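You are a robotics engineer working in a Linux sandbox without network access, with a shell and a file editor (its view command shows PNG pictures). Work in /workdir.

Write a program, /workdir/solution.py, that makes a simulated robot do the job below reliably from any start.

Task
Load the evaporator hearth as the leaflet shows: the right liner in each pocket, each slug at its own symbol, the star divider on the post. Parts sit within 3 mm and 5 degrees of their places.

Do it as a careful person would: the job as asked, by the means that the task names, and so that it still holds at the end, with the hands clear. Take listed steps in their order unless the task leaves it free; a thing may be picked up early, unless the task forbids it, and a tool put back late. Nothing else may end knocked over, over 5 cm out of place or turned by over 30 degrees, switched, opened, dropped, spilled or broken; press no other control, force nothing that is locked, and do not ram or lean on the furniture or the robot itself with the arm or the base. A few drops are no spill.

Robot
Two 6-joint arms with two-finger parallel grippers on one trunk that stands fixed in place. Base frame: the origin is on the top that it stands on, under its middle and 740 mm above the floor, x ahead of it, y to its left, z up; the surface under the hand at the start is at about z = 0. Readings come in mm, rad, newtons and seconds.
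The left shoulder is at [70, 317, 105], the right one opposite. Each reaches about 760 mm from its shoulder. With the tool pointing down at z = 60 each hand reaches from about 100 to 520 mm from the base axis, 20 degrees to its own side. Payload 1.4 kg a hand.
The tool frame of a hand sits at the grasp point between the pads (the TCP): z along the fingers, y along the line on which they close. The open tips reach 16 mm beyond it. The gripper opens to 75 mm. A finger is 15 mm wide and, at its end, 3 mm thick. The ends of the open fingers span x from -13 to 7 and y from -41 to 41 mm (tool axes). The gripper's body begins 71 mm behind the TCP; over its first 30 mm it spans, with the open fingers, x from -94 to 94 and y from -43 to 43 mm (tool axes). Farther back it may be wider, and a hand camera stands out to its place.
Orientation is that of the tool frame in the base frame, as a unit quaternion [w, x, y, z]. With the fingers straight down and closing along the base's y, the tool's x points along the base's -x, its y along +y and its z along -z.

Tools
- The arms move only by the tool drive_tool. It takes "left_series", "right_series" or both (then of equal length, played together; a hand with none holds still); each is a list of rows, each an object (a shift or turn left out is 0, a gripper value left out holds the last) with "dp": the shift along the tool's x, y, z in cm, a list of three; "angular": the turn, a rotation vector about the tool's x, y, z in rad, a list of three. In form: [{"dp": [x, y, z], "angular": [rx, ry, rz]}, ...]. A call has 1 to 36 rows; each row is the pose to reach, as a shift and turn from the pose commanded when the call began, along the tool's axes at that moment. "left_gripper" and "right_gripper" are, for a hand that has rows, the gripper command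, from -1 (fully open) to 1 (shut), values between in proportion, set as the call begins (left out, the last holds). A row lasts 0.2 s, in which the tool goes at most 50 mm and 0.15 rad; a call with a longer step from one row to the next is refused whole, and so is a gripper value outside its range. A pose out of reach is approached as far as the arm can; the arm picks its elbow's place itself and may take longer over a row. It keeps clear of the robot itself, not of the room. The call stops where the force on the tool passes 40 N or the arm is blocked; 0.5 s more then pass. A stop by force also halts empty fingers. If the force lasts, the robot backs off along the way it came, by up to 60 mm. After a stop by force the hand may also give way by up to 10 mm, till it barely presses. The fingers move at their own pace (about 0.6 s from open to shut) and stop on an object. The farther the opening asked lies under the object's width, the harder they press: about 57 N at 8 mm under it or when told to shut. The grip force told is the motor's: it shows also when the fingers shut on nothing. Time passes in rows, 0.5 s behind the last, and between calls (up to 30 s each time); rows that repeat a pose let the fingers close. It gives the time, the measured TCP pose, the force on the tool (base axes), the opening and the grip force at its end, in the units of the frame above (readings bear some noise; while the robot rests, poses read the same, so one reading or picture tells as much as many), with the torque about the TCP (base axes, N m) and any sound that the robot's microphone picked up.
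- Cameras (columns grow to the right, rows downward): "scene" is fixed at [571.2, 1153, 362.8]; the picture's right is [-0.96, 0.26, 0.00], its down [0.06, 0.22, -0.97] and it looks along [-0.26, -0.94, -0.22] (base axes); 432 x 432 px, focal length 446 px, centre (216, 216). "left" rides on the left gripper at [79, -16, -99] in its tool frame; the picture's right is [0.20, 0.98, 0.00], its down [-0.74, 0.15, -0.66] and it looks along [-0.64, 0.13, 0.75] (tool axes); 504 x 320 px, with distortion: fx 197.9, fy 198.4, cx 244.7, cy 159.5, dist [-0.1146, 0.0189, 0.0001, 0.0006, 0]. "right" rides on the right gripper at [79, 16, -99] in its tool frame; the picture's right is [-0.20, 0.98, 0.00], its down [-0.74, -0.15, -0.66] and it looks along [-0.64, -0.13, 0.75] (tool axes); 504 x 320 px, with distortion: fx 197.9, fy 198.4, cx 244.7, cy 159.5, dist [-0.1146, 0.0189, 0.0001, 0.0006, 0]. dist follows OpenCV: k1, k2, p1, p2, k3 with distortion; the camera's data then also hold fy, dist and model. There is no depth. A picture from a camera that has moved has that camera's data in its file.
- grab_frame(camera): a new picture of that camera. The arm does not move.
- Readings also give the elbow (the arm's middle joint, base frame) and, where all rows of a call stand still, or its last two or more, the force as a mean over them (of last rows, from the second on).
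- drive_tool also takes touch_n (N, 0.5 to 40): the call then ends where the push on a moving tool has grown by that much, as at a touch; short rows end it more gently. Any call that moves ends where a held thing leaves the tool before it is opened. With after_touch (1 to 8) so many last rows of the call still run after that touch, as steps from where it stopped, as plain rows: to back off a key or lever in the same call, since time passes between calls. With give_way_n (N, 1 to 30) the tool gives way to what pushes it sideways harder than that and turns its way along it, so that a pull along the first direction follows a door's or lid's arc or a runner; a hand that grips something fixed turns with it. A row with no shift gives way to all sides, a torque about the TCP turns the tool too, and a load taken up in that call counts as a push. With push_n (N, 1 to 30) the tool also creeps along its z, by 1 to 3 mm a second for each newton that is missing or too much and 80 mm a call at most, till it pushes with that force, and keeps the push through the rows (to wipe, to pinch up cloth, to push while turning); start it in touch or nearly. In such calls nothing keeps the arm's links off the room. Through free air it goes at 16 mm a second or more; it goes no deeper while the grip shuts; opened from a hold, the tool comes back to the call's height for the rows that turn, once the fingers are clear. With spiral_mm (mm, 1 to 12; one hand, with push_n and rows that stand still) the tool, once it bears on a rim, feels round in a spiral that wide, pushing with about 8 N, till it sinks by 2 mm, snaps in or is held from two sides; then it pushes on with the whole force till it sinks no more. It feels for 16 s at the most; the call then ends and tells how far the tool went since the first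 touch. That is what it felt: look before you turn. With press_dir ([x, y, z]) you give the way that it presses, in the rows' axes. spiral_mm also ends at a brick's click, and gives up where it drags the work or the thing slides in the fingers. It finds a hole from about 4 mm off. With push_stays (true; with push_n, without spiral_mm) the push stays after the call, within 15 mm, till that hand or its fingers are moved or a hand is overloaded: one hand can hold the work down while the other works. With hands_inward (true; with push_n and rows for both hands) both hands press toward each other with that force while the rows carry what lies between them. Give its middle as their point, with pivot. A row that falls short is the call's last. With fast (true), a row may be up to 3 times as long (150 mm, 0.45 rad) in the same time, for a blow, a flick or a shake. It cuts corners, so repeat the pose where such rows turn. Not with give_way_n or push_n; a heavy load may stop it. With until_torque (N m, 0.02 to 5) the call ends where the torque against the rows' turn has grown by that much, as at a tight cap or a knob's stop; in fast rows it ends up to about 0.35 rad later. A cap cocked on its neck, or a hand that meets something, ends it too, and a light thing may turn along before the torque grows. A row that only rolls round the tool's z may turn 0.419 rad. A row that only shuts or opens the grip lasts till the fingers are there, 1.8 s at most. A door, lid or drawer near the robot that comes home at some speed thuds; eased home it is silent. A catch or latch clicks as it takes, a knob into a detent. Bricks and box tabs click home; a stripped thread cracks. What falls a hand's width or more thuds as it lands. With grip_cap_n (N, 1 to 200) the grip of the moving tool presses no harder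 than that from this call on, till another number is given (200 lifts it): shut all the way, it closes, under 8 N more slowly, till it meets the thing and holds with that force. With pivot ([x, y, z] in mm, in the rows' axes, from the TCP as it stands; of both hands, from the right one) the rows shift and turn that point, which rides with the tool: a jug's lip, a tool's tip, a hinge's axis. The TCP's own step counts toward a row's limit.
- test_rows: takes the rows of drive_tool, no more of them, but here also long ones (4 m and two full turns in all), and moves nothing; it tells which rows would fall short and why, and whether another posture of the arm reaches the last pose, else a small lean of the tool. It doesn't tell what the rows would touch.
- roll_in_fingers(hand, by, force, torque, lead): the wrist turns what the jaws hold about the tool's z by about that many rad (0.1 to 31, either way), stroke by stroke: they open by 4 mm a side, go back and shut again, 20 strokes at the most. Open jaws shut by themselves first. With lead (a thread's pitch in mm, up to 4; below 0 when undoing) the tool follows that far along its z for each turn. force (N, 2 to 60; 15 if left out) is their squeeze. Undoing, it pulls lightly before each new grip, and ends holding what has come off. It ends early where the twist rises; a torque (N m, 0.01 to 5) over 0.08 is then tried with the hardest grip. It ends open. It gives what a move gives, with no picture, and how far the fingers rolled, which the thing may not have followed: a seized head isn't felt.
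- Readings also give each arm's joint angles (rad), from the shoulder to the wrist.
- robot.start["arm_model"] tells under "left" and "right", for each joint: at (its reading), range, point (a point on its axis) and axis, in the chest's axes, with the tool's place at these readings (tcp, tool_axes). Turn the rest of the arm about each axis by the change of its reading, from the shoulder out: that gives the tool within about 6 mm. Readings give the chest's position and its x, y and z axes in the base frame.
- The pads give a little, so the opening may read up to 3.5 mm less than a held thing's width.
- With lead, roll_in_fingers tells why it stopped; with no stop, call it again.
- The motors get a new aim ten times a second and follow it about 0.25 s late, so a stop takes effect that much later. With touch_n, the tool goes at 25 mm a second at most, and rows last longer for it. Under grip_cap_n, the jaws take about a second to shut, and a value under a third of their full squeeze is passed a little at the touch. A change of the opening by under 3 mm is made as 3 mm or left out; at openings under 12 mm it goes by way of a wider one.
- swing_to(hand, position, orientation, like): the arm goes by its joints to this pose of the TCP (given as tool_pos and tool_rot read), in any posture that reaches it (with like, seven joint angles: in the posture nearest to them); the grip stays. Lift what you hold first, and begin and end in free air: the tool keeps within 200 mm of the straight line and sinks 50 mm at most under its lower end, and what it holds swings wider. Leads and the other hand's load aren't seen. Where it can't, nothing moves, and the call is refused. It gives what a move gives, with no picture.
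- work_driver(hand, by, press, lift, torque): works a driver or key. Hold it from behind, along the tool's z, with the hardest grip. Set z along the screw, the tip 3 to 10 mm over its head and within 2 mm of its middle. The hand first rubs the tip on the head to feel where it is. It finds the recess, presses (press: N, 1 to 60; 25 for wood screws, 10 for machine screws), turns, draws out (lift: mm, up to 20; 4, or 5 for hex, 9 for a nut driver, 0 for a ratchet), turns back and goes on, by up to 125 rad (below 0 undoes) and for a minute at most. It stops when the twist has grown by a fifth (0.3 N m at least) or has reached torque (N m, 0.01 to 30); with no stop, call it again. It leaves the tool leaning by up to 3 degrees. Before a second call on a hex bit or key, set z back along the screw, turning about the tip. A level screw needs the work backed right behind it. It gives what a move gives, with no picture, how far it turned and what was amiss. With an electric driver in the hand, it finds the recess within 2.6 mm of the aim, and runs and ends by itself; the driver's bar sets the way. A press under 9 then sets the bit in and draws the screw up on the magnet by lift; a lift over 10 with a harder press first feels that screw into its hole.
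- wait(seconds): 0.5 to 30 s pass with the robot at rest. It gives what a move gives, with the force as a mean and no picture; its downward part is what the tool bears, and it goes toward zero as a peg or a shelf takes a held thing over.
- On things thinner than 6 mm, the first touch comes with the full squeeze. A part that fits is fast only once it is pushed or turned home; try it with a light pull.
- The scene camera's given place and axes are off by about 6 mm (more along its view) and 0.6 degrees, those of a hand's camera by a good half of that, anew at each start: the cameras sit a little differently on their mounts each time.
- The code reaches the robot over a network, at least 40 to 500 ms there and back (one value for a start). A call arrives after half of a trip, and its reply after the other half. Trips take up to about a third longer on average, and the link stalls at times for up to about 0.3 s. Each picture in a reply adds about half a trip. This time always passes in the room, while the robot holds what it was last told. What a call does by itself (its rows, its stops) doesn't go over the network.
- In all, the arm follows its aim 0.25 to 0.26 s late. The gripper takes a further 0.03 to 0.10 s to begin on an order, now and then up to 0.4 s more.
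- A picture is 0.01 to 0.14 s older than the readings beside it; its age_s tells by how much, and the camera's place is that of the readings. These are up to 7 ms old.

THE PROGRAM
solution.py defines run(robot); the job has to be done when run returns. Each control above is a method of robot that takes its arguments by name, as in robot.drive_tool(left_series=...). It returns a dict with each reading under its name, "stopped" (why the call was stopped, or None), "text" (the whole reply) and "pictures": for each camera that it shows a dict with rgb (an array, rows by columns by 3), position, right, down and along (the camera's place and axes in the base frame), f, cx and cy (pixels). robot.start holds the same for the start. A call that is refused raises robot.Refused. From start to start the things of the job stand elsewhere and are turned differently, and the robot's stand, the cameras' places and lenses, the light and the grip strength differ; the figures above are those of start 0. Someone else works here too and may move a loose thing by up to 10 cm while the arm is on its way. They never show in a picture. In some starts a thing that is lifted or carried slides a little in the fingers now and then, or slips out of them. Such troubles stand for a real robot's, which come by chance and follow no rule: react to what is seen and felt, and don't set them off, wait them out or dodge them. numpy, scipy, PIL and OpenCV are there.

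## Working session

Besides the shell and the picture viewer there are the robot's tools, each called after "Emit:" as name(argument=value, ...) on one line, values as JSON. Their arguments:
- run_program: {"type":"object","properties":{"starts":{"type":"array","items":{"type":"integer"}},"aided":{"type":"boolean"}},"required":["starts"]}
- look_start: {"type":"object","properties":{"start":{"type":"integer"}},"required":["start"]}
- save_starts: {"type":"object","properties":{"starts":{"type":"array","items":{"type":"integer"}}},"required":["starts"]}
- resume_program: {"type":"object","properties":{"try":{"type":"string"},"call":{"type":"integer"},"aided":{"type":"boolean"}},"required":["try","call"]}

Start 0 reads:
time: 0.0
left_tool_pos: [201.0, 624.4, 108.9]
left_tool_rot: [-0.004, -0.01, 1.0, 0.002]
left_force: [-1.0, 0.3, 0.4]
left_ft_torque: [0.01, -0.07, 0.03]
left_opening: 75.0
left_finger_force: 0.0
left_joint angles: [-1.049, 0.398, 0.0, 1.41, 1.333, 1.58, -1.03]
left_elbow: [121.1, 406.0, 348.0]
right_tool_pos: [388.6, -220.4, 121.7]
right_tool_rot: [-0.011, -0.002, 1.0, 0.003]
right_force: [0.7, 0.1, -0.2]
right_ft_torque: [0.02, -0.04, 0.01]
right_opening: 75.0
right_finger_force: 0.1
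right_joint angles: [0.208, 0.449, 0.0, 1.293, 1.422, 1.562, 0.201]
right_elbow: [190.9, -272.0, 343.1]
chest position: [-0.0, 0.0, 105.0]
chest axes: [[1.0, 0.0, 0.0], [0.0, 1.0, 0.0], [0.0, 0.0, 1.0]]
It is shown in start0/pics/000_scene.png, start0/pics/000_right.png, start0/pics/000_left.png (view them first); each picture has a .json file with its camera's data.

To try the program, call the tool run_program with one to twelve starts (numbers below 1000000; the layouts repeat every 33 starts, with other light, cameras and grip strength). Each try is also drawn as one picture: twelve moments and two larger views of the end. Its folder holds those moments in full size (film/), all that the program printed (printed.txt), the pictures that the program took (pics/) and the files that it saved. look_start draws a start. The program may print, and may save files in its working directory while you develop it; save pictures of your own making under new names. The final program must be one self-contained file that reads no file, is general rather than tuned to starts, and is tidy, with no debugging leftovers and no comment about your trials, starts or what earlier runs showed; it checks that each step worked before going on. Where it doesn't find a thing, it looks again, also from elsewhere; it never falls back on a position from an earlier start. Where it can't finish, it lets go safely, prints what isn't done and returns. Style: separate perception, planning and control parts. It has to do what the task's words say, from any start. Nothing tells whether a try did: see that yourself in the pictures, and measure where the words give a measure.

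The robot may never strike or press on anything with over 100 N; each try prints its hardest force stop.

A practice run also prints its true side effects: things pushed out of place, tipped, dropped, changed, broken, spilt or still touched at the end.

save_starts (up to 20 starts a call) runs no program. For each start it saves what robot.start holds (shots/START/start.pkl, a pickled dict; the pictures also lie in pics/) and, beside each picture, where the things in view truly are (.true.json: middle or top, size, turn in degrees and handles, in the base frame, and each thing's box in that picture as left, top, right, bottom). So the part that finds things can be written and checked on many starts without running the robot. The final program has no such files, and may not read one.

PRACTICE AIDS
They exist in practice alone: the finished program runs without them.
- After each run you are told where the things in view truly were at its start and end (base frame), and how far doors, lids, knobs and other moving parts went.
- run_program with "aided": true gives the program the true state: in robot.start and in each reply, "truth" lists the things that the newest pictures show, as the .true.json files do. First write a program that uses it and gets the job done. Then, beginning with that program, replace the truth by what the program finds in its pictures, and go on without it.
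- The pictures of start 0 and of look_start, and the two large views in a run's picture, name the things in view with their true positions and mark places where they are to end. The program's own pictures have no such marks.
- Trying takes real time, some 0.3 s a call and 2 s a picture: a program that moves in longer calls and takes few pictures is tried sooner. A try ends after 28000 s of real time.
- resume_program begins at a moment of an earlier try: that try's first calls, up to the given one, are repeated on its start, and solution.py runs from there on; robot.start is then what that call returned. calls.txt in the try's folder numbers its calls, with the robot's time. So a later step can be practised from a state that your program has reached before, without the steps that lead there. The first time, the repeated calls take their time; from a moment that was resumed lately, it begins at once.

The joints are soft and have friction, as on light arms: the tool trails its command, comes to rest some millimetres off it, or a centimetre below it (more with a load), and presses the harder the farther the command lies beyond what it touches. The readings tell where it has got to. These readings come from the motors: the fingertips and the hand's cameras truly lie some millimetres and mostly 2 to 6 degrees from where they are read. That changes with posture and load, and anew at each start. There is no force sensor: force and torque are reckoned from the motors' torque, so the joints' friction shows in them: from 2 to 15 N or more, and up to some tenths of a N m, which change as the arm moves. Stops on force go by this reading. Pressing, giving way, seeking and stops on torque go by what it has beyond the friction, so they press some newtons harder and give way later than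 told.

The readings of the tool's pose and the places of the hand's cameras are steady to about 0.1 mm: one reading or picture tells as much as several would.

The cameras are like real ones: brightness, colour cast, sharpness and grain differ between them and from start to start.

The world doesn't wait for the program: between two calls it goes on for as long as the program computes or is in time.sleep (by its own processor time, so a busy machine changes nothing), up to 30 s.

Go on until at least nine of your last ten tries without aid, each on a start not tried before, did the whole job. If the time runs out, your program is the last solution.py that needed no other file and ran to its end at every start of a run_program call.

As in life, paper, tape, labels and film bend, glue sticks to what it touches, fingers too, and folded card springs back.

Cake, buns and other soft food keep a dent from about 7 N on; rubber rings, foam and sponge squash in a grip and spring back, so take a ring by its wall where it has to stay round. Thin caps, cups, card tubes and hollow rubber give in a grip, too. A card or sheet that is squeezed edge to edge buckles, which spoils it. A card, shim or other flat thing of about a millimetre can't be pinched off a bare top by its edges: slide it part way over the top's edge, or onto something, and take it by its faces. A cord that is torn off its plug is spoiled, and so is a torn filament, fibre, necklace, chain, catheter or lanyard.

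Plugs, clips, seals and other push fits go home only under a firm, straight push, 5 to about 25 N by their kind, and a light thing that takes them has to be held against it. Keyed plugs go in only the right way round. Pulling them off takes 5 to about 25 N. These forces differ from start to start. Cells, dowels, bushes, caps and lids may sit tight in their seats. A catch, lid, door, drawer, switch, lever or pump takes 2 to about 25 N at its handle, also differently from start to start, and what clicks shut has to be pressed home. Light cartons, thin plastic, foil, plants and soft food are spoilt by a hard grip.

```bash
cd /workdir; ls -laR . | head -50; for f in start0/pics/*.json; do echo $f; cat $f; echo; done; nproc; python3 -c "import cv2, numpy, scipy; print(cv2.__version__, numpy.__version__, scipy.__version__)"; python3 --version
```

```text
.:
total 16
drwxr-xr-x  4 agent agent 4096 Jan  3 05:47 .
drwxr-xr-x 22 root  root  4096 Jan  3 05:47 ..
drwxr-xr-x  2 agent agent 4096 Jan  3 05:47 pics
drwxr-xr-x  3 agent agent 4096 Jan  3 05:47 start0

./pics:
total 8
drwxr-xr-x 2 agent agent 4096 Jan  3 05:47 .
drwxr-xr-x 4 agent agent 4096 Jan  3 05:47 ..

./start0:
total 12
drwxr-xr-x 3 agent agent 4096 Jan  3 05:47 .
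drwxr-xr-x 4 agent agent 4096 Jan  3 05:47 ..
drwxr-xr-x 2 agent agent 4096 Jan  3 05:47 pics

./start0/pics:
total 744
drwxr-xr-x 2 agent agent   4096 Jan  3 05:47 .
drwxr-xr-x 3 agent agent   4096 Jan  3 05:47 ..
-rw-r--r-- 1 agent agent    271 Jan  1  1970 000_left.json
-rw-r--r-- 1 agent agent 235738 Jan  1  1970 000_left.png
-rw-r--r-- 1 agent agent    273 Jan  1  1970 000_right.json
-rw-r--r-- 1 agent agent 194536 Jan  1  1970 000_right.png
-rw-r--r-- 1 agent agent    195 Jan  1  1970 000_scene.json
-rw-r--r-- 1 agent agent 306486 Jan  1  1970 000_scene.png
start0/pics/000_left.json
{"position": [124.3, 606.2, 208.6], "right": [-0.221, 0.9752, 0.0065], "down": [0.7419, 0.1637, 0.6502], "along": [0.633, 0.1485, -0.7597], "f": 197.9, "cx": 244.7, "cy": 159.5, "fy": 198.4, "dist": [-0.1146, 0.0189, 0.0001, 0.0006, 0], "model": "radial", "age_s": 0.031}
start0/pics/000_right.json
{"position": [311.3, -205.4, 223.3], "right": [0.1978, 0.9803, 0.001], "down": [0.7544, -0.1529, 0.6384], "along": [0.626, -0.1254, -0.7697], "f": 197.9, "cx": 244.7, "cy": 159.5, "fy": 198.4, "dist": [-0.1146, 0.0189, 0.0001, 0.0006, 0], "model": "radial", "age_s": 0.038}
start0/pics/000_scene.json
{"position": [571.2, 1153.0, 362.8], "right": [-0.9648, 0.263, 0.0], "down": [0.0588, 0.2156, -0.9747], "along": [-0.2564, -0.9404, -0.2235], "f": 446.1, "cx": 216.0, "cy": 216.0, "age_s": 0.045}
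2
4.12.0 2.3.5 1.16.1
Python 3.13.15
```

View /workdir/start0/pics/000_scene.png

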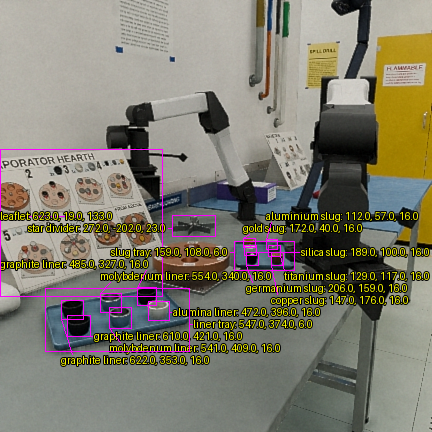

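View /workdir/start0/pics/000_right.png

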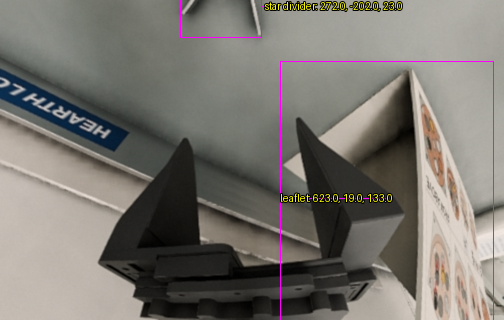

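View /workdir/start0/pics/000_left.png

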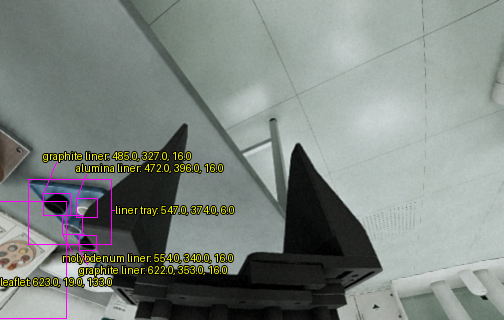

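Emit:
save_starts(starts=[0,1,2,3,4,5,6,7,8,9,10,11,12,13,14,15,16,17,18,19])

```text
shots/0: start.pkl, pics/000_scene.true.json, pics/000_right.true.json, pics/000_left.true.json
shots/1: start.pkl, pics/000_scene.true.json, pics/000_right.true.json, pics/000_left.true.json
shots/2: start.pkl, pics/000_scene.true.json, pics/000_right.true.json, pics/000_left.true.json
shots/3: start.pkl, pics/000_scene.true.json, pics/000_right.true.json, pics/000_left.true.json
shots/4: start.pkl, pics/000_scene.true.json, pics/000_right.true.json, pics/000_left.true.json
shots/5: start.pkl, pics/000_scene.true.json, pics/000_right.true.json, pics/000_left.true.json
shots/6: start.pkl, pics/000_scene.true.json, pics/000_right.true.json, pics/000_left.true.json
shots/7: start.pkl, pics/000_scene.true.json, pics/000_right.true.json, pics/000_left.true.json
shots/8: start.pkl, pics/000_scene.true.json, pics/000_right.true.json, pics/000_left.true.json
shots/9: start.pkl, pics/000_scene.true.json, pics/000_right.true.json, pics/000_left.true.json
shots/10: start.pkl, pics/000_scene.true.json, pics/000_right.true.json, pics/000_left.true.json
shots/11: start.pkl, pics/000_scene.true.json, pics/000_right.true.json, pics/000_left.true.json
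shots/12: start.pkl, pics/000_scene.true.json, pics/000_right.true.json, pics/000_left.true.json
shots/13: start.pkl, pics/000_scene.true.json, pics/000_right.true.json, pics/000_left.true.json
shots/14: start.pkl, pics/000_scene.true.json, pics/000_right.true.json, pics/000_left.true.json
shots/15: start.pkl, pics/000_scene.true.json, pics/000_right.true.json, pics/000_left.true.json
shots/16: start.pkl, pics/000_scene.true.json, pics/000_right.true.json, pics/000_left.true.json
shots/17: start.pkl, pics/000_scene.true.json, pics/000_right.true.json, pics/000_left.true.json
shots/18: start.pkl, pics/000_scene.true.json, pics/000_right.true.json, pics/000_left.true.json
shots/19: start.pkl, pics/000_scene.true.json, pics/000_right.true.json, pics/000_left.true.json
```

```bash
cd /workdir; ls -R shots/0; for f in shots/0/pics/*.true.json; do echo $f; cat $f; echo; done; pip list 2>/dev/null; free -g
```

```text
shots/0:
pics
start.pkl

shots/0/pics:
000_left.json
000_left.png
000_left.true.json
000_right.json
000_right.png
000_right.true.json
000_scene.json
000_scene.png
000_scene.true.json
shots/0/pics/000_left.true.json
{"time_s": 0.0, "things": [{"name": "molybdenum liner", "centre": [554.0, 340.0, 16.0], "size": [38.0, 38.0, 23.0], "yaw": -169.0, "tilt": 0, "foot_top_z": [4.0, 27.0], "box": [62, 215, 82, 234]}, {"name": "gold slug", "centre": [172.0, 40.0, 16.0], "size": [30.0, 30.0, 24.0], "yaw": -81.0, "tilt": 0, "foot_top_z": [4.0, 28.0]}, {"name": "graphite liner", "centre": [610.0, 421.0, 16.0], "size": [38.0, 38.0, 23.0], "yaw": -169.0, "tilt": 0, "foot_top_z": [4.0, 27.0]}, {"name": "titanium slug", "centre": [129.0, 117.0, 16.0], "size": [30.0, 30.0, 24.0], "yaw": -117.0, "tilt": 0, "foot_top_z": [4.0, 28.0]}, {"name": "alumina liner", "centre": [472.0, 396.0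, 16.0], "size": [38.0, 38.0, 23.0], "yaw": -169.0, "tilt": 0, "foot_top_z": [4.0, 27.0], "box": [76, 198, 97, 217]}, {"name": "germanium slug", "centre": [206.0, 159.0, 16.0], "size": [30.0, 30.0, 24.0], "yaw": -99.0, "tilt": 0, "foot_top_z": [4.0, 28.0]}, {"name": "graphite liner", "centre": [485.0, 327.0, 16.0], "size": [38.0, 38.0, 23.0], "yaw": -169.0, "tilt": 0, "foot_top_z": [4.0, 27.0], "box": [43, 193, 70, 215]}, {"name": "aluminium slug", "centre": [112.0, 57.0, 16.0], "size": [30.0, 30.0, 24.0], "yaw": -108.0, "tilt": 0, "foot_top_z": [4.0, 28.0]}, {"name": "molybdenum liner", "centre": [541.0, 409.0, 16.0], "size": [38.0, 38.0, 23.0], "yaw": -169.0, "tilt": 0, "foot_top_z": [4.0, 27.0]}, {"name": "copper slug", "centre": [147.0, 176.0, 16.0], "size": [30.0, 30.0, 24.0], "yaw": -126.0, "tilt": 0, "foot_top_z": [4.0, 28.0]}, {"name": "graphite liner", "centre": [622.0, 353.0, 16.0], "size": [38.0, 38.0, 23.0], "yaw": -169.0, "tilt": 0, "foot_top_z": [4.0, 27.0], "box": [79, 235, 96, 250]}, {"name": "silica slug", "centre": [189.0, 100.0, 16.0], "size": [30.0, 30.0, 24.0], "yaw": -90.0, "tilt": 0, "foot_top_z": [4.0, 28.0]}, {"name": "star divider", "centre": [272.0, -202.0, 23.0], "size": [140.0, 122.0, 46.0], "yaw": 4.0, "tilt": 0, "foot_top_z": [0.0, 46.0]}, {"name": "leaflet", "centre": [623.0, 19.0, 133.0], "size": [420.0, 193.0, 265.0], "yaw": -142.0, "tilt": 0, "foot_top_z": [0.0, 265.0], "box": [-15, 201, 66, 318]}, {"name": "slug tray", "centre": [159.0, 108.0, 6.0], "size": [200.0, 140.0, 12.0], "yaw": -106.0, "tilt": 0, "foot_top_z": [0.0, 12.0]}, {"name": "liner tray", "centre": [547.0, 374.0, 6.0], "size": [230.0, 160.0, 12.0], "yaw": -169.0, "tilt": 0, "foot_top_z": [0.0, 12.0], "box": [28, 179, 111, 244]}]}
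shots/0/pics/000_right.true.json
{"time_s": 0.0, "things": [{"name": "molybdenum liner", "centre": [554.0, 340.0, 16.0], "size": [38.0, 38.0, 23.0], "yaw": -169.0, "tilt": 0, "foot_top_z": [4.0, 27.0]}, {"name": "gold slug", "centre": [172.0, 40.0, 16.0], "size": [30.0, 30.0, 24.0], "yaw": -81.0, "tilt": 0, "foot_top_z": [4.0, 28.0]}, {"name": "graphite liner", "centre": [610.0, 421.0, 16.0], "size": [38.0, 38.0, 23.0], "yaw": -169.0, "tilt": 0, "foot_top_z": [4.0, 27.0]}, {"name": "titanium slug", "centre": [129.0, 117.0, 16.0], "size": [30.0, 30.0, 24.0], "yaw": -117.0, "tilt": 0, "foot_top_z": [4.0, 28.0]}, {"name": "alumina liner", "centre": [472.0, 396.0, 16.0], "size": [38.0, 38.0, 23.0], "yaw": -169.0, "tilt": 0, "foot_top_z": [4.0, 27.0]}, {"name": "germanium slug", "centre": [206.0, 159.0, 16.0], "size": [30.0, 30.0, 24.0], "yaw": -99.0, "tilt": 0, "foot_top_z": [4.0, 28.0]}, {"name": "graphite liner", "centre": [485.0, 327.0, 16.0], "size": [38.0, 38.0, 23.0], "yaw": -169.0, "tilt": 0, "foot_top_z": [4.0, 27.0]}, {"name": "aluminium slug", "centre": [112.0, 57.0, 16.0], "size": [30.0, 30.0, 24.0], "yaw": -108.0, "tilt": 0, "foot_top_z": [4.0, 28.0]}, {"name": "molybdenum liner", "centre": [541.0, 409.0, 16.0], "size": [38.0, 38.0, 23.0], "yaw": -169.0, "tilt": 0, "foot_top_z": [4.0, 27.0]}, {"name": "copper slug", "centre": [147.0, 176.0, 16.0], "size": [30.0, 30.0, 24.0], "yaw": -126.0, "tilt": 0, "foot_top_z": [4.0, 28.0]}, {"name": "graphite liner", "centre": [622.0, 353.0, 16.0], "size": [38.0, 38.0, 23.0], "yaw": -169.0, "tilt": 0, "foot_top_z": [4.0, 27.0]}, {"name": "silica slug", "centre": [189.0, 100.0, 16.0], "size": [30.0, 30.0, 24.0], "yaw": -90.0, "tilt": 0, "foot_top_z": [4.0, 28.0]}, {"name": "star divider", "centre": [272.0, -202.0, 23.0], "size":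 [140.0, 122.0, 46.0], "yaw": 4.0, "tilt": 0, "foot_top_z": [0.0, 46.0], "box": [180, -20, 261, 37]}, {"name": "leaflet", "centre": [623.0, 19.0, 133.0], "size": [420.0, 193.0, 265.0], "yaw": -142.0, "tilt": 0, "foot_top_z": [0.0, 265.0], "box": [280, 61, 493, 339]}, {"name": "slug tray", "centre": [159.0, 108.0, 6.0], "size": [200.0, 140.0, 12.0], "yaw": -106.0, "tilt": 0, "foot_top_z": [0.0, 12.0]}, {"name": "liner tray", "centre": [547.0, 374.0, 6.0], "size": [230.0, 160.0, 12.0], "yaw": -169.0, "tilt": 0, "foot_top_z": [0.0, 12.0]}]}
shots/0/pics/000_scene.true.json
{"time_s": 0.0, "things": [{"name": "molybdenum liner", "centre": [554.0, 340.0, 16.0], "size": [38.0, 38.0, 23.0], "yaw": -169.0, "tilt": 0, "foot_top_z": [4.0, 27.0], "box": [100, 293, 121, 312]}, {"name": "gold slug", "centre": [172.0, 40.0, 16.0], "size": [30.0, 30.0, 24.0], "yaw": -81.0, "tilt": 0, "foot_top_z": [4.0, 28.0], "box": [243, 238, 255, 247]}, {"name": "graphite liner", "centre": [610.0, 421.0, 16.0], "size": [38.0, 38.0, 23.0], "yaw": -169.0, "tilt": 0, "foot_top_z": [4.0, 27.0], "box": [67, 315, 90, 336]}, {"name": "titanium slug", "centre": [129.0, 117.0, 16.0], "size": [30.0, 30.0, 24.0], "yaw": -117.0, "tilt": 0, "foot_top_z": [4.0, 28.0], "box": [268, 245, 280, 256]}, {"name": "alumina liner", "centre": [472.0, 396.0, 16.0], "size": [38.0, 38.0, 23.0], "yaw": -169.0, "tilt": 0, "foot_top_z": [4.0, 27.0], "box": [148, 301, 169, 320]}, {"name": "germanium slug", "centre": [206.0, 159.0, 16.0], "size": [30.0, 30.0, 24.0], "yaw": -99.0, "tilt": 0, "foot_top_z": [4.0, 28.0], "box": [246, 252, 258, 265]}, {"name": "graphite liner", "centre": [485.0, 327.0, 16.0], "size": [38.0, 38.0, 23.0], "yaw": -169.0, "tilt": 0, "foot_top_z": [4.0, 27.0], "box": [137, 287, 156, 305]}, {"name": "aluminium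 slug", "centre": [112.0, 57.0, 16.0], "size": [30.0, 30.0, 24.0], "yaw": -108.0, "tilt": 0, "foot_top_z": [4.0, 28.0], "box": [266, 239, 277, 249]}, {"name": "molybdenum liner", "centre": [541.0, 409.0, 16.0], "size": [38.0, 38.0, 23.0], "yaw": -169.0, "tilt": 0, "foot_top_z": [4.0, 27.0], "box": [109, 307, 131, 328]}, {"name": "copper slug", "centre": [147.0, 176.0, 16.0], "size": [30.0, 30.0, 24.0], "yaw": -126.0, "tilt": 0, "foot_top_z": [4.0, 28.0], "box": [271, 252, 283, 265]}, {"name": "graphite liner", "centre": [622.0, 353.0, 16.0], "size": [38.0, 38.0, 23.0], "yaw": -169.0, "tilt": 0, "foot_top_z": [4.0, 27.0], "box": [61, 300, 83, 319]}, {"name": "silica slug", "centre": [189.0, 100.0, 16.0], "size": [30.0, 30.0, 24.0], "yaw": -90.0, "tilt": 0, "foot_top_z": [4.0, 28.0], "box": [244, 245, 256, 255]}, {"name": "star divider", "centre": [272.0, -202.0, 23.0], "size": [140.0, 122.0, 46.0], "yaw": 4.0, "tilt": 0, "foot_top_z": [0.0, 46.0], "box": [172, 215, 215, 236]}, {"name": "leaflet", "centre": [623.0, 19.0, 133.0], "size": [420.0, 193.0, 265.0], "yaw": -142.0, "tilt": 0, "foot_top_z": [0.0, 265.0], "box": [0, 149, 162, 296]}, {"name": "slug tray", "centre": [159.0, 108.0, 6.0], "size": [200.0, 140.0, 12.0], "yaw": -106.0, "tilt": 0, "foot_top_z": [0.0, 12.0], "box": [234, 241, 294, 270]}, {"name": "liner tray", "centre": [547.0, 374.0, 6.0], "size": [230.0, 160.0, 12.0], "yaw": -169.0, "tilt": 0, "foot_top_z": [0.0, 12.0], "box": [45, 288, 189, 351]}]}
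               total        used        free      shared  buff/cache   available
Mem:               3           0           3           0           0           3
Swap:              0           0           0
```

Emit:
save_starts(starts=[20,21,22,23,24,25,26,27,28,29,30,31,32,33,34])

```text
shots/20: start.pkl, pics/000_scene.true.json, pics/000_right.true.json, pics/000_left.true.json
shots/21: start.pkl, pics/000_scene.true.json, pics/000_right.true.json, pics/000_left.true.json
shots/22: start.pkl, pics/000_scene.true.json, pics/000_right.true.json, pics/000_left.true.json
shots/23: start.pkl, pics/000_scene.true.json, pics/000_right.true.json, pics/000_left.true.json
shots/24: start.pkl, pics/000_scene.true.json, pics/000_right.true.json, pics/000_left.true.json
shots/25: start.pkl, pics/000_scene.true.json, pics/000_right.true.json, pics/000_left.true.json
shots/26: start.pkl, pics/000_scene.true.json, pics/000_right.true.json, pics/000_left.true.json
shots/27: start.pkl, pics/000_scene.true.json, pics/000_right.true.json, pics/000_left.true.json
shots/28: start.pkl, pics/000_scene.true.json, pics/000_right.true.json, pics/000_left.true.json
shots/29: start.pkl, pics/000_scene.true.json, pics/000_right.true.json, pics/000_left.true.json
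shots/30: start.pkl, pics/000_scene.true.json, pics/000_right.true.json, pics/000_left.true.json
shots/31: start.pkl, pics/000_scene.true.json, pics/000_right.true.json, pics/000_left.true.json
shots/32: start.pkl, pics/000_scene.true.json, pics/000_right.true.json, pics/000_left.true.json
shots/33: start.pkl, pics/000_scene.true.json, pics/000_right.true.json, pics/000_left.true.json
shots/34: start.pkl, pics/000_scene.true.json, pics/000_right.true.json, pics/000_left.true.json
```

```bash
cd /workdir; mkdir -p dev view; cat > dev/mont.py <<'E'
import sys, cv2, numpy as np
def mont(files, out, cols=3, scale=1.0, labels=None):
    ims=[cv2.imread(f) if isinstance(f,str) else f for f in files]
    ims=[cv2.resize(i,None,fx=scale,fy=scale,interpolation=cv2.INTER_CUBIC) for i in ims]
    h=max(i.shape[0] for i in ims); w=max(i.shape[1] for i in ims)
    rows=(len(ims)+cols-1)//cols
    M=np.zeros((rows*h,cols*w,3),np.uint8)
    for k,i in enumerate(ims):
        if i.ndim==2: i=cv2.cvtColor(i,cv2.COLOR_GRAY2BGR)
        i=i.copy()
        if labels: cv2.putText(i,str(labels[k]),(3,14),0,0.5,(0,255,255),1)
        M[(k//cols)*h:(k//cols)*h+i.shape[0],(k%cols)*w:(k%cols)*w+i.shape[1]]=i
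    cv2.imwrite(out,M)
if __name__=='__main__':
    out=sys.argv[1]; cols=int(sys.argv[2]); sc=float(sys.argv[3]); fs=sys.argv[4:]
    mont(fs,out,cols,sc,[f.split('/')[-1][:-4] if 'shots' not in f else f.split('/')[1] for f in fs])
E
python3 dev/mont.py view/a.png 4 1 $(for i in 0 1 2 3 4 5 6 7 8 9 10 11; do echo shots/$i/pics/000_scene.png; done)
python3 dev/mont.py view/b.png 1 3 shots/0/pics/000_scene.png
python3 - <<'E'
import pickle, json, numpy as np
s=pickle.load(open('shots/0/start.pkl','rb'))
for k,v in s.items():
    if k=='pictures':
        for c,p in v.items(): print(c,{a:(b if a!='rgb' else b.shape) for a,b in p.items()})
    else: print(k,':',v)
for i in range(35):
    t=json.load(open(f'shots/{i}/pics/000_scene.true.json'))['things']
    s=pickle.load(open(f'shots/{i}/start.pkl','rb'))
    print(i,' '.join(f"{x['name'][:7]}{[int(a) for a in x['centre'][:2]]}{int(x['yaw'])}" for x in t if not x['name'].endswith(('slug','liner'))), 'cam',np.round(s['pictures']['scene']['position']), 'L',np.round(s['left_tool_pos']),'R',np.round(s['right_tool_pos']))
E
```

```text
stopped : None
text : time: 0.0
left_tool_pos: [201.0, 624.4, 108.9]
left_tool_rot: [-0.004, -0.01, 1.0, 0.002]
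left_force: [-1.0, 0.3, 0.4]
left_ft_torque: [0.01, -0.07, 0.03]
left_opening: 75.0
left_finger_force: 0.0
left_joint angles: [-1.049, 0.398, 0.0, 1.41, 1.333, 1.58, -1.03]
left_elbow: [121.1, 406.0, 348.0]
right_tool_pos: [388.6, -220.4, 121.7]
right_tool_rot: [-0.011, -0.002, 1.0, 0.003]
right_force: [0.7, 0.1, -0.2]
right_ft_torque: [0.02, -0.04, 0.01]
right_opening: 75.0
right_finger_force: 0.1
right_joint angles: [0.208, 0.449, 0.0, 1.293, 1.422, 1.562, 0.201]
right_elbow: [190.9, -272.0, 343.1]
chest position: [-0.0, 0.0, 105.0]
chest axes: [[1.0, 0.0, 0.0], [0.0, 1.0, 0.0], [0.0, 0.0, 1.0]]
time : 0.0
left_tool_pos : [201.0, 624.4, 108.9]
left_tool_rot : [-0.004, -0.01, 1.0, 0.002]
left_force : [-1.0, 0.3, 0.4]
left_ft_torque : [0.01, -0.07, 0.03]
left_opening : 75.0
left_finger_force : 0.0
left_joint angles : [-1.049, 0.398, 0.0, 1.41, 1.333, 1.58, -1.03]
left_elbow : [121.1, 406.0, 348.0]
right_tool_pos : [388.6, -220.4, 121.7]
right_tool_rot : [-0.011, -0.002, 1.0, 0.003]
right_force : [0.7, 0.1, -0.2]
right_ft_torque : [0.02, -0.04, 0.01]
right_opening : 75.0
right_finger_force : 0.1
right_joint angles : [0.208, 0.449, 0.0, 1.293, 1.422, 1.562, 0.201]
right_elbow : [190.9, -272.0, 343.1]
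chest position : [-0.0, 0.0, 105.0]
chest axes : [[1.0, 0.0, 0.0], [0.0, 1.0, 0.0], [0.0, 0.0, 1.0]]
scene {'position': array([ 571.2, 1153. ,  362.8]), 'right': array([-0.9648,  0.263 ,  0.    ]), 'down': array([ 0.0588,  0.2156, -0.9747]), 'along': array([-0.2564, -0.9404, -0.2235]), 'f': 446.1, 'cx': 216.0, 'cy': 216.0, 'age_s': 0.045, 'rgb': (432, 432, 3)}
right {'position': array([ 311.3, -205.4,  223.3]), 'right': array([0.1978, 0.9803, 0.001 ]), 'down': array([ 0.7544, -0.1529,  0.6384]), 'along': array([ 0.626 , -0.1254, -0.7697]), 'f': 197.9, 'cx': 244.7, 'cy': 159.5, 'fy': 198.4, 'dist': array([-1.146e-01,  1.890e-02,  1.000e-04,  6.000e-04,  0.000e+00]), 'model': 'radial', 'age_s': 0.038, 'rgb': (320, 504, 3)}
left {'position': array([124.3, 606.2, 208.6]), 'right': array([-0.221 ,  0.9752,  0.0065]), 'down': array([0.7419, 0.1637, 0.6502]), 'along': array([ 0.633 ,  0.1485, -0.7597]), 'f': 197.9, 'cx': 244.7, 'cy': 159.5, 'fy': 198.4, 'dist': array([-1.146e-01,  1.890e-02,  1.000e-04,  6.000e-04,  0.000e+00]), 'model': 'radial', 'age_s': 0.031, 'rgb': (320, 504, 3)}
arm_model : {'left': {'at': [-1.04947, 0.39881, 0.0, 1.41075, 1.3343, 1.58005, -1.03027], 'range': [[-2.58309, 3.01942], [-1.53589, 2.05949], [0.0, 0.0], [0.03491, 3.05433], [-1.53589, 1.53589], [0.03491, 3.10669], [-2.05949, 2.05949]], 'point': [[60.0, 300.0, -40.9], [70.0, 317.3, 0.0], [70.0, 317.3, 0.0], [121.0, 406.2, 243.3], [246.7, 624.9, 243.7], [266.2, 659.1, 169.6], [246.2, 624.9, 134.4]], 'axis': [[0.0, 0.0, -1.0], [-0.8672, 0.498, 0.0], [0.0, 0.0, 0.0], [-0.8672, 0.498, 0.0], [-0.8672, 0.498, 0.0], [0.498, 0.8672, -0.0021], [0.0091, -0.0028, 1.0]], 'slides': [False, False, False, False, False, False, False], 'tcp': [201.1, 624.4, 3.8], 'tool_axes': [[-0.9998, -0.0191, 0.009], [-0.0191,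 0.9998, 0.0029], [-0.0091, 0.0028, -1.0]]}, 'right': {'at': [0.20752, 0.44785, 0.0, 1.29242, 1.42262, 1.5619, 0.20159], 'range': [[-2.58309, 3.01942], [-1.53589, 2.05949], [0.0, 0.0], [0.03491, 3.05433], [-1.53589, 1.53589], [0.03491, 3.10669], [-2.05949, 2.05949]], 'point': [[60.0, -300.0, -40.9], [79.6, -295.9, 0.0], [79.6, -295.9, 0.0], [191.4, -272.3, 238.0], [437.6, -220.4, 255.8], [474.7, -212.7, 181.0], [435.3, -220.6, 146.6]], 'axis': [[0.0, 0.0, 1.0], [-0.2061, 0.9785, 0.0], [0.0, 0.0, 0.0], [-0.2061, 0.9785, 0.0], [-0.2061, 0.9785, 0.0], [-0.9783, -0.206, 0.0212], [-0.0226, 0.0043, -0.9997]], 'slides': [False, False, False, False, False, False, False], 'tcp': [388.4, -220.4, 16.6], 'tool_axes': [[-0.9997, -0.006, 0.0226], [-0.0059, 1.0, 0.0044], [-0.0226, 0.0043, -0.9997]]}}
0 star di[272, -202]4 leaflet[623, 19]-142 slug tr[159, 108]-106 liner t[547, 374]-169 cam [ 571. 1153.  363.] L [201. 624. 109.] R [ 389. -220.  122.]
1 star di[248, -94]107 leaflet[583, 66]-138 liner t[549, 414]-103 slug tr[147, 129]-141 cam [ 711. 1016.  567.] L [186. 630. 109.] R [ 388. -220.  122.]
2 star di[230, -98]-127 liner t[450, 468]-161 leaflet[572, 18]-126 cam [ 642. 1104.  469.] L [186. 630. 112.] R [ 305. -295.  125.]
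3 star di[296, -181]65 liner t[444, 414]-123 slug tr[224, 34]-130 leaflet[598, 27]-122 cam [-770. -419.  503.] L [397. 294. 116.] R [ 387. -220.  124.]
4 star di[250, -165]-139 liner t[527, 365]-110 leaflet[582, 74]-136 slug tr[168, 98]-174 cam [ 744. 1735.  669.] L [398. 294. 115.] R [ 387. -219.  122.]
5 star di[260, -160]117 leaflet[588, -15]-137 slug tr[193, 85]-125 cam [ 631. 1041.  567.] L [212. 620. 115.] R [ 305. -295.  124.]
6 star di[385, -154]14 leaflet[542, 243]-86 liner t[228, 475]-80 slug tr[144, 31]-100 cam [-442.  848.  341.] L [397. 294. 105.] R [ 398. -295.  124.]
7 star di[222, -183]-158 leaflet[555, 46]-139 slug tr[172, 81]-156 liner t[542, 422]-138 cam [ 976. 1278.  592.] L [200. 624. 103.] R [ 388. -220.  122.]
8 star di[306, -243]-159 liner t[530, 292]-133 slug tr[161, -75]-144 leaflet[570, -57]-135 cam [401. 963. 565.] L [398. 294. 116.] R [ 306. -295.  126.]
9 star di[293, -101]-26 leaflet[625, 26]-135 slug tr[170, 91]-122 cam [ 646. 1140.  361.] L [201. 625. 109.] R [ 388. -220.  122.]
10 star di[277, -210]134 leaflet[529, 30]-132 liner t[480, 469]-132 cam [ 627. 1151.  349.] L [186. 631. 110.] R [ 388. -220.  122.]
11 star di[283, -279]93 liner t[445, 308]-158 slug tr[185, -73]-139 leaflet[538, -32]-139 cam [-555. -231.  439.] L [398. 294. 118.] R [ 306. -294.  125.]
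12 star di[374, -223]18 liner t[499, 352]-136 leaflet[557, 58]-128 slug tr[199, 29]-126 cam [ 381. 1030.  496.] L [397. 294. 109.] R [ 388. -219.  122.]
13 star di[313, -112]-64 leaflet[625, 26]-135 slug tr[196, 84]-145 liner t[530, 425]-125 cam [ 492. 1156.  442.] L [197. 626. 110.] R [ 388. -220.  122.]
14 star di[271, -196]-11 liner t[527, 412]-161 leaflet[583, 49]-135 slug tr[155, 98]-144 cam [ 551. 1138.  344.] L [395. 295. 108.] R [ 388. -219.  127.]
15 star di[282, -97]85 liner t[429, 441]-169 leaflet[580, 62]-137 slug tr[144, 105]-117 cam [707. 988. 511.] L [187. 630. 110.] R [ 388. -219.  122.]
16 star di[262, -165]20 liner t[492, 381]-133 slug tr[153, 115]-120 leaflet[654, 20]-132 cam [ 477. 1431.  504.] L [398. 295. 116.] R [ 388. -221.  123.]
17 star di[276, -254]-132 liner t[502, 313]-135 slug tr[183, -80]-146 leaflet[556, -51]-133 cam [-875. -246.  474.] L [397. 294. 116.] R [ 306. -295.  124.]
18 star di[277, -236]-44 liner t[475, 423]-103 slug tr[204, 58]-130 leaflet[546, -17]-132 cam [ 265. 1795.  709.] L [398. 294. 116.] R [ 306. -295.  124.]
19 star di[479, -32]-70 liner t[279, 544]-87 glove b[515, -600]-86 leaflet[498, 337]-92 cam [-387. -946.  415.] L [160. 543. 113.] R [ 397. -295.  122.]
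20 star di[186, -135]3 liner t[440, 451]-151 slug tr[139, 98]-134 leaflet[631, 21]-137 cam [ 432. 1428.  401.] L [398. 295. 114.] R [ 388. -220.  122.]
21 star di[314, -219]125 liner t[504, 404]-147 leaflet[577, 32]-139 slug tr[223, 23]-119 cam [ 897. 1686.  719.] L [398. 295. 114.] R [ 388. -220.  122.]
22 star di[250, -84]-135 liner t[520, 423]-127 slug tr[161, 95]-146 leaflet[617, 35]-135 cam [ 721. 1385.  390.] L [398. 294. 114.] R [ 388. -220.  122.]
23 star di[268, -196]-137 liner t[435, 453]-131 leaflet[611, 43]-117 slug tr[172, 71]-140 cam [ 423. 1425.  474.] L [399. 294. 124.] R [ 387. -220.  125.]
24 star di[290, -98]42 liner t[525, 398]-150 leaflet[616, 39]-135 slug tr[142, 94]-141 cam [ 511. 1436.  447.] L [398. 294. 114.] R [ 388. -220.  122.]
25 star di[277, -140]-77 leaflet[619, 32]-132 liner t[483, 468]-127 slug tr[156, 146]-103 cam [ 860. 1411.  419.] L [186. 630. 110.] R [ 388. -220.  122.]
26 star di[343, -293]-142 liner t[473, 325]-133 slug tr[204, -48]-133 leaflet[536, -32]-130 cam [-838. -106.  668.] L [397. 294. 117.] R [ 306. -294.  124.]
27 star di[206, -127]169 leaflet[588, 6]-130 slug tr[187, 117]-135 cam [ 647. 1106.  363.] L [194. 627. 112.] R [ 306. -296.  125.]
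28 star di[279, -121]146 liner t[453, 443]-111 slug tr[212, 75]-124 leaflet[576, 29]-146 cam [ 590. 1047.  377.] L [398. 295. 114.] R [ 388. -220.  122.]
29 star di[284, -107]-73 leaflet[625, 26]-135 liner t[510, 456]-172 slug tr[164, 115]-121 cam [ 511. 1127.  482.] L [184. 625.  88.] R [ 388. -220.  122.]
30 star di[309, -188]46 slug tr[243, 12]-136 leaflet[617, 30]-140 liner t[575, 379]-159 cam [ 910. 1326.  663.] L [239. 608. 105.] R [ 388. -220.  121.]
31 star di[248, -193]37 liner t[491, 412]-124 leaflet[538, 70]-139 slug tr[205, 75]-142 cam [ 450. 1394.  552.] L [397. 294. 113.] R [ 387. -220.  122.]
32 star di[233, -120]-131 leaflet[560, 61]-129 liner t[461, 446]-170 slug tr[169, 94]-169 cam [ 763. 1321.  643.] L [186. 630. 109.] R [ 388. -220.  122.]
33 star di[272, -202]4 leaflet[623, 19]-142 slug tr[159, 108]-106 liner t[547, 374]-169 cam [897. 917. 572.] L [201. 624. 109.] R [ 388. -220.  122.]
34 star di[248, -94]107 leaflet[583, 66]-138 liner t[549, 414]-103 slug tr[147, 129]-141 cam [ 688. 1024.  572.] L [187. 630. 109.] R [ 388. -220.  122.]
```

View /workdir/view/a.png

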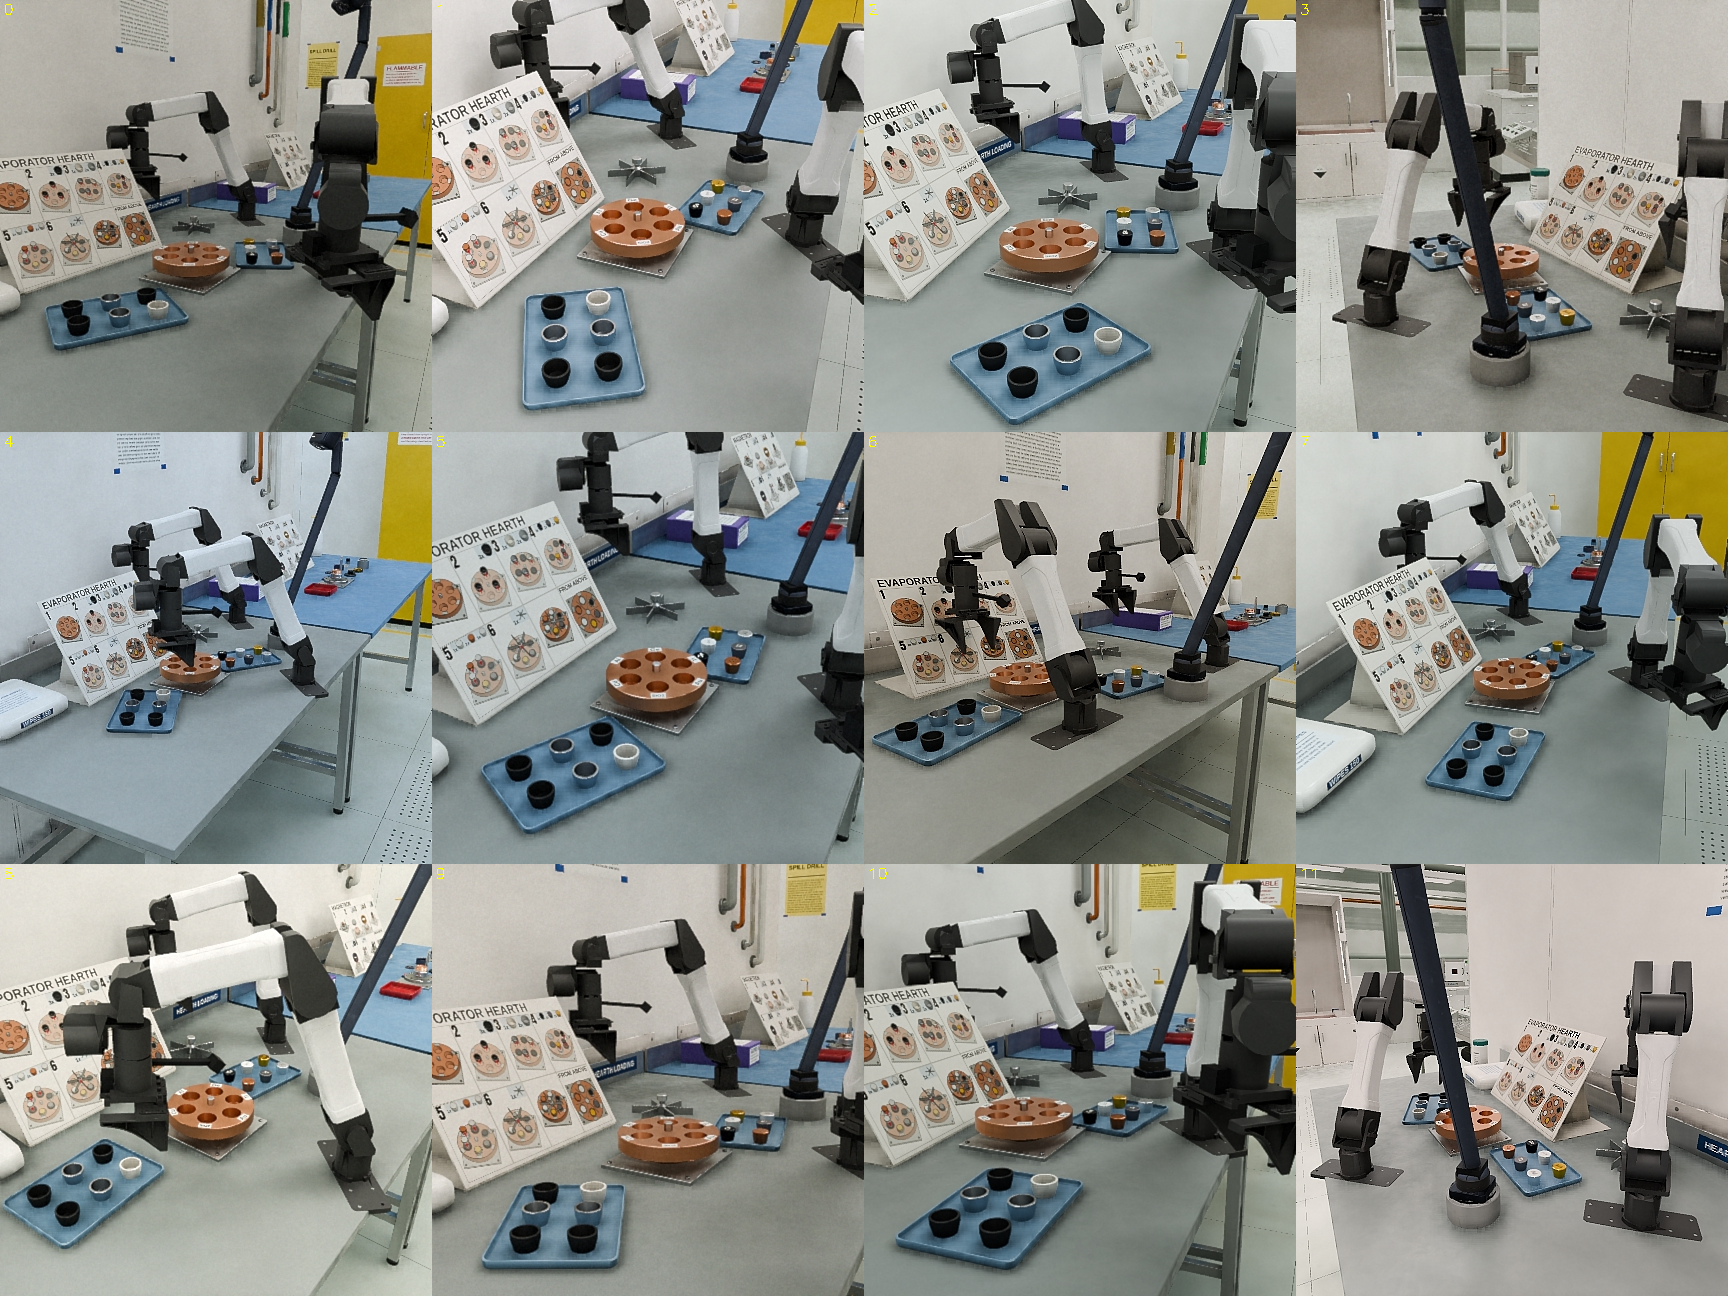

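View /workdir/view/b.png

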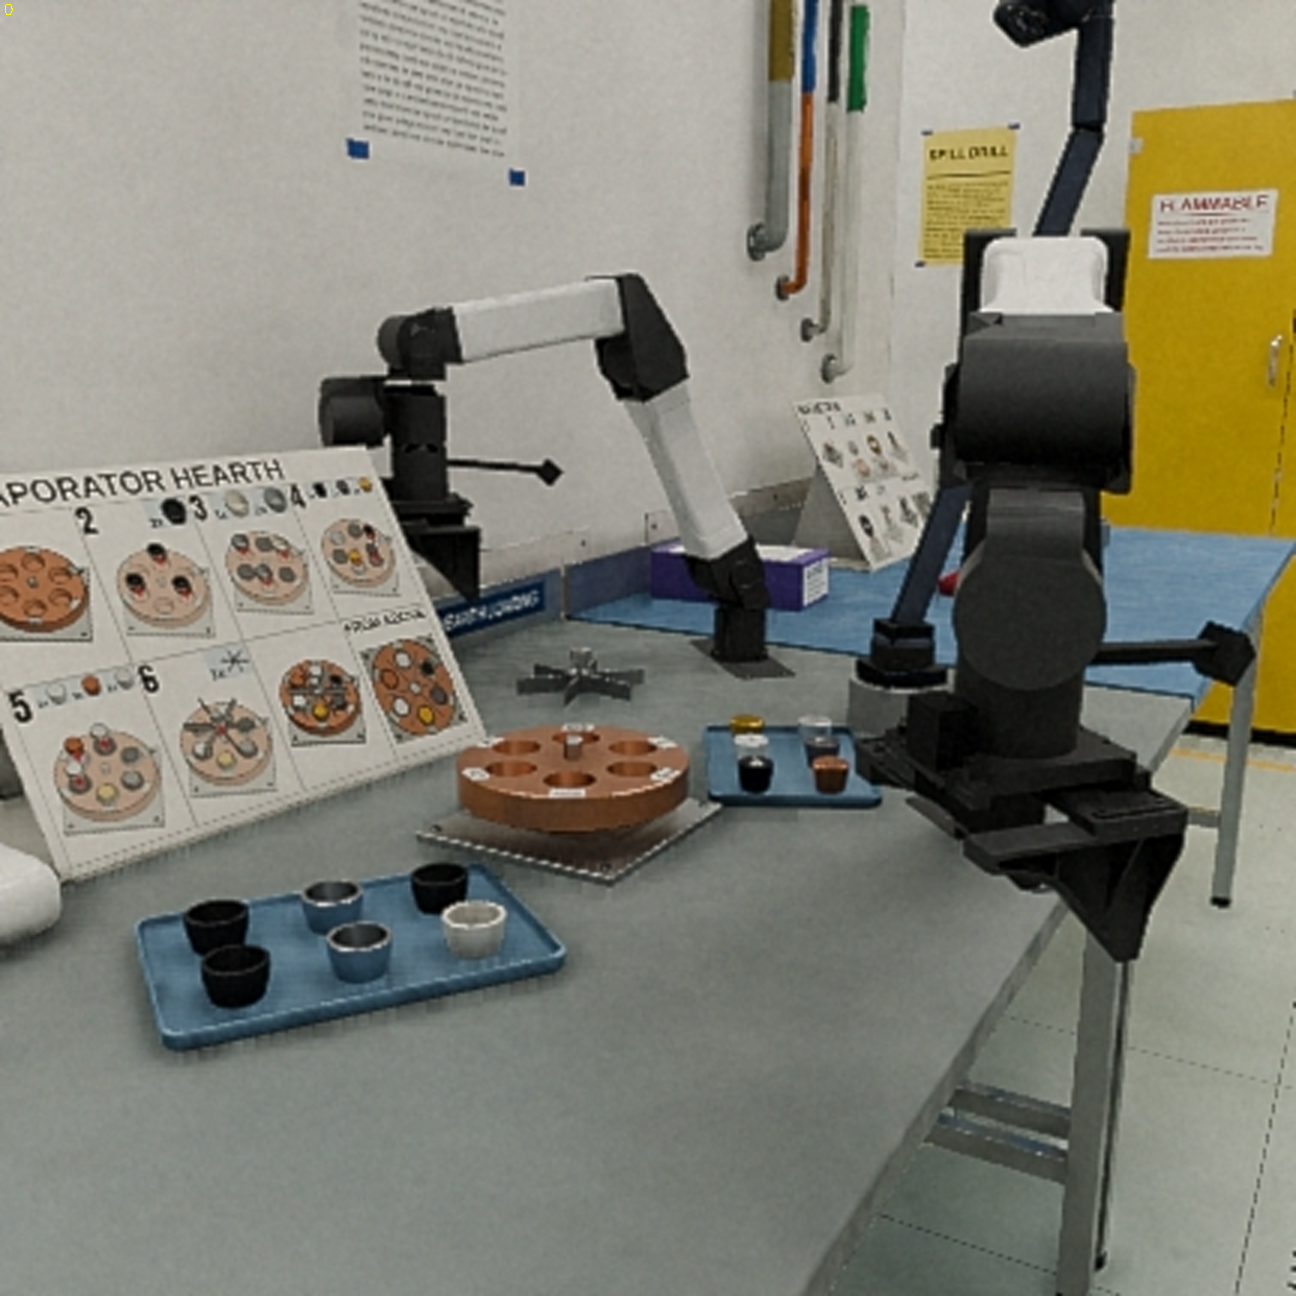

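```bash
cd /workdir; python3 dev/mont.py view/a.png 4 1 $(for i in 12 13 14 15 16 17 18 19 20 21 22 23; do echo shots/$i/pics/000_scene.png; done)
python3 - <<'E'
import pickle, json, numpy as np
names=set()
for i in range(33):
    T={}
    for c in ['scene','left','right']:
        for x in json.load(open(f'shots/{i}/pics/000_{c}.true.json'))['things']:
            T[(x['name'],tuple(x['centre']))]=x
            names.add(x['name'])
    t=list(T.values())
    for kind in ['liner','slug']:
        tr=[x for x in t if x['name']==kind+' tray']
        if not tr: continue
        tr=tr[0]; a=np.radians(tr['yaw']); R=np.array([[np.cos(a),np.sin(a)],[-np.sin(a),np.cos(a)]])
        L=sorted([(x['name'][:4],tuple(int(v) for v in np.round(R@(np.array(x['centre'][:2])-tr['centre'][:2]))), int((x['yaw']-tr['yaw']+180)%360-180)) for x in t if x['name'].endswith(kind)])
        if i<12: print(i,L)
print(names)
E
```

```text
0 [('alum', (69, -36), 0), ('grap', (-71, -34), 0), ('grap', (-70, 35), 0), ('grap', (70, 34), 0), ('moly', (-1, -36), 0), ('moly', (0, 35), 0)]
0 [('alum', (62, -31), -2), ('copp', (-62, -30), -20), ('germ', (-62, 31), 7), ('gold', (62, 31), 25), ('sili', (-1, 31), 16), ('tita', (0, -31), -11)]
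1 [('alum', (70, -35), 0), ('grap', (-70, -34), 0), ('grap', (-70, 36), 0), ('grap', (70, 35), 0), ('moly', (0, -35), 0), ('moly', (0, 35), 0)]
1 [('alum', (62, -31), -2), ('copp', (-62, -31), -20), ('germ', (-62, 31), 7), ('gold', (61, 31), 25), ('sili', (0, 31), 16), ('tita', (0, -31), -11)]
2 [('alum', (70, -36), 0), ('grap', (-70, 35), 0), ('grap', (-69, -35), 0), ('grap', (70, 34), 0), ('moly', (0, 35), 0), ('moly', (1, -35), 0)]
3 [('alum', (69, -35), 0), ('grap', (-71, -34), 0), ('grap', (-70, 36), 0), ('grap', (70, 35), 0), ('moly', (0, -35), 0), ('moly', (0, 36), 0)]
3 [('alum', (61, -31), -2), ('copp', (-62, -30), -20), ('germ', (-62, 32), 7), ('gold', (62, 31), 25), ('sili', (0, 31), 16), ('tita', (-1, -30), -11)]
4 [('alum', (70, -34), 0), ('grap', (-70, -35), 0), ('grap', (-70, 35), 0), ('grap', (69, 36), 0), ('moly', (0, -35), 0), ('moly', (0, 35), 0)]
4 [('alum', (61, -31), -2), ('copp', (-63, -31), -20), ('germ', (-62, 31), 7), ('gold', (62, 31), 25), ('sili', (-1, 31), 16), ('tita', (0, -31), -11)]
5 [('alum', (61, -32), -2), ('copp', (-63, -31), -20), ('germ', (-62, 31), 7), ('gold', (62, 30), 25), ('sili', (0, 30), 16), ('tita', (0, -31), -11)]
6 [('alum', (70, -35), 0), ('grap', (-70, 35), 0), ('grap', (-69, -36), 0), ('grap', (70, 34), 0), ('moly', (0, 35), 0), ('moly', (1, -36), 0)]
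6 [('alum', (62, -31), -2), ('copp', (-62, -31), -20), ('germ', (-62, 31), 7), ('gold', (63, 31), 25), ('sili', (1, 32), 16), ('tita', (0, -30), -11)]
7 [('alum', (70, -35), 0), ('grap', (-71, 35), 0), ('grap', (-70, -35), 0), ('grap', (70, 36), 0), ('moly', (0, -35), 0), ('moly', (0, 35), 0)]
7 [('alum', (61, -32), -2), ('copp', (-62, -31), -20), ('germ', (-62, 31), 7), ('gold', (62, 31), 25), ('sili', (0, 30), 16), ('tita', (0, -32), -11)]
8 [('alum', (70, -36), 0), ('grap', (-70, -36), 0), ('grap', (-70, 34), 0), ('grap', (70, 35), 0), ('moly', (0, -35), 0), ('moly', (0, 34), 0)]
8 [('alum', (62, -32), -2), ('copp', (-62, -32), -20), ('germ', (-62, 30), 7), ('gold', (62, 31), 25), ('sili', (0, 31), 16), ('tita', (1, -31), -11)]
9 [('alum', (63, -30), -2), ('copp', (-62, -31), -20), ('germ', (-62, 31), 7), ('gold', (62, 31), 25), ('sili', (1, 31), 16), ('tita', (1, -31), -11)]
10 [('alum', (70, -36), 0), ('grap', (-71, -35), 0), ('grap', (-70, 35), 0), ('grap', (70, 35), 0), ('moly', (0, -35), 0), ('moly', (0, 35), 0)]
11 [('alum', (70, -34), 0), ('grap', (-70, -34), 0), ('grap', (-70, 35), 0), ('grap', (69, 36), 0), ('moly', (-1, 36), 0), ('moly', (0, -35), 0)]
11 [('alum', (62, -31), -2), ('copp', (-62, -31), -20), ('germ', (-62, 30), 7), ('gold', (62, 31), 25), ('sili', (0, 30), 16), ('tita', (0, -32), -11)]
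{'liner tray', 'molybdenum liner', 'graphite liner', 'titanium slug', 'silica slug', 'star divider', 'copper slug', 'gold slug', 'alumina liner', 'slug tray', 'leaflet', 'germanium slug', 'aluminium slug', 'glove box'}
```

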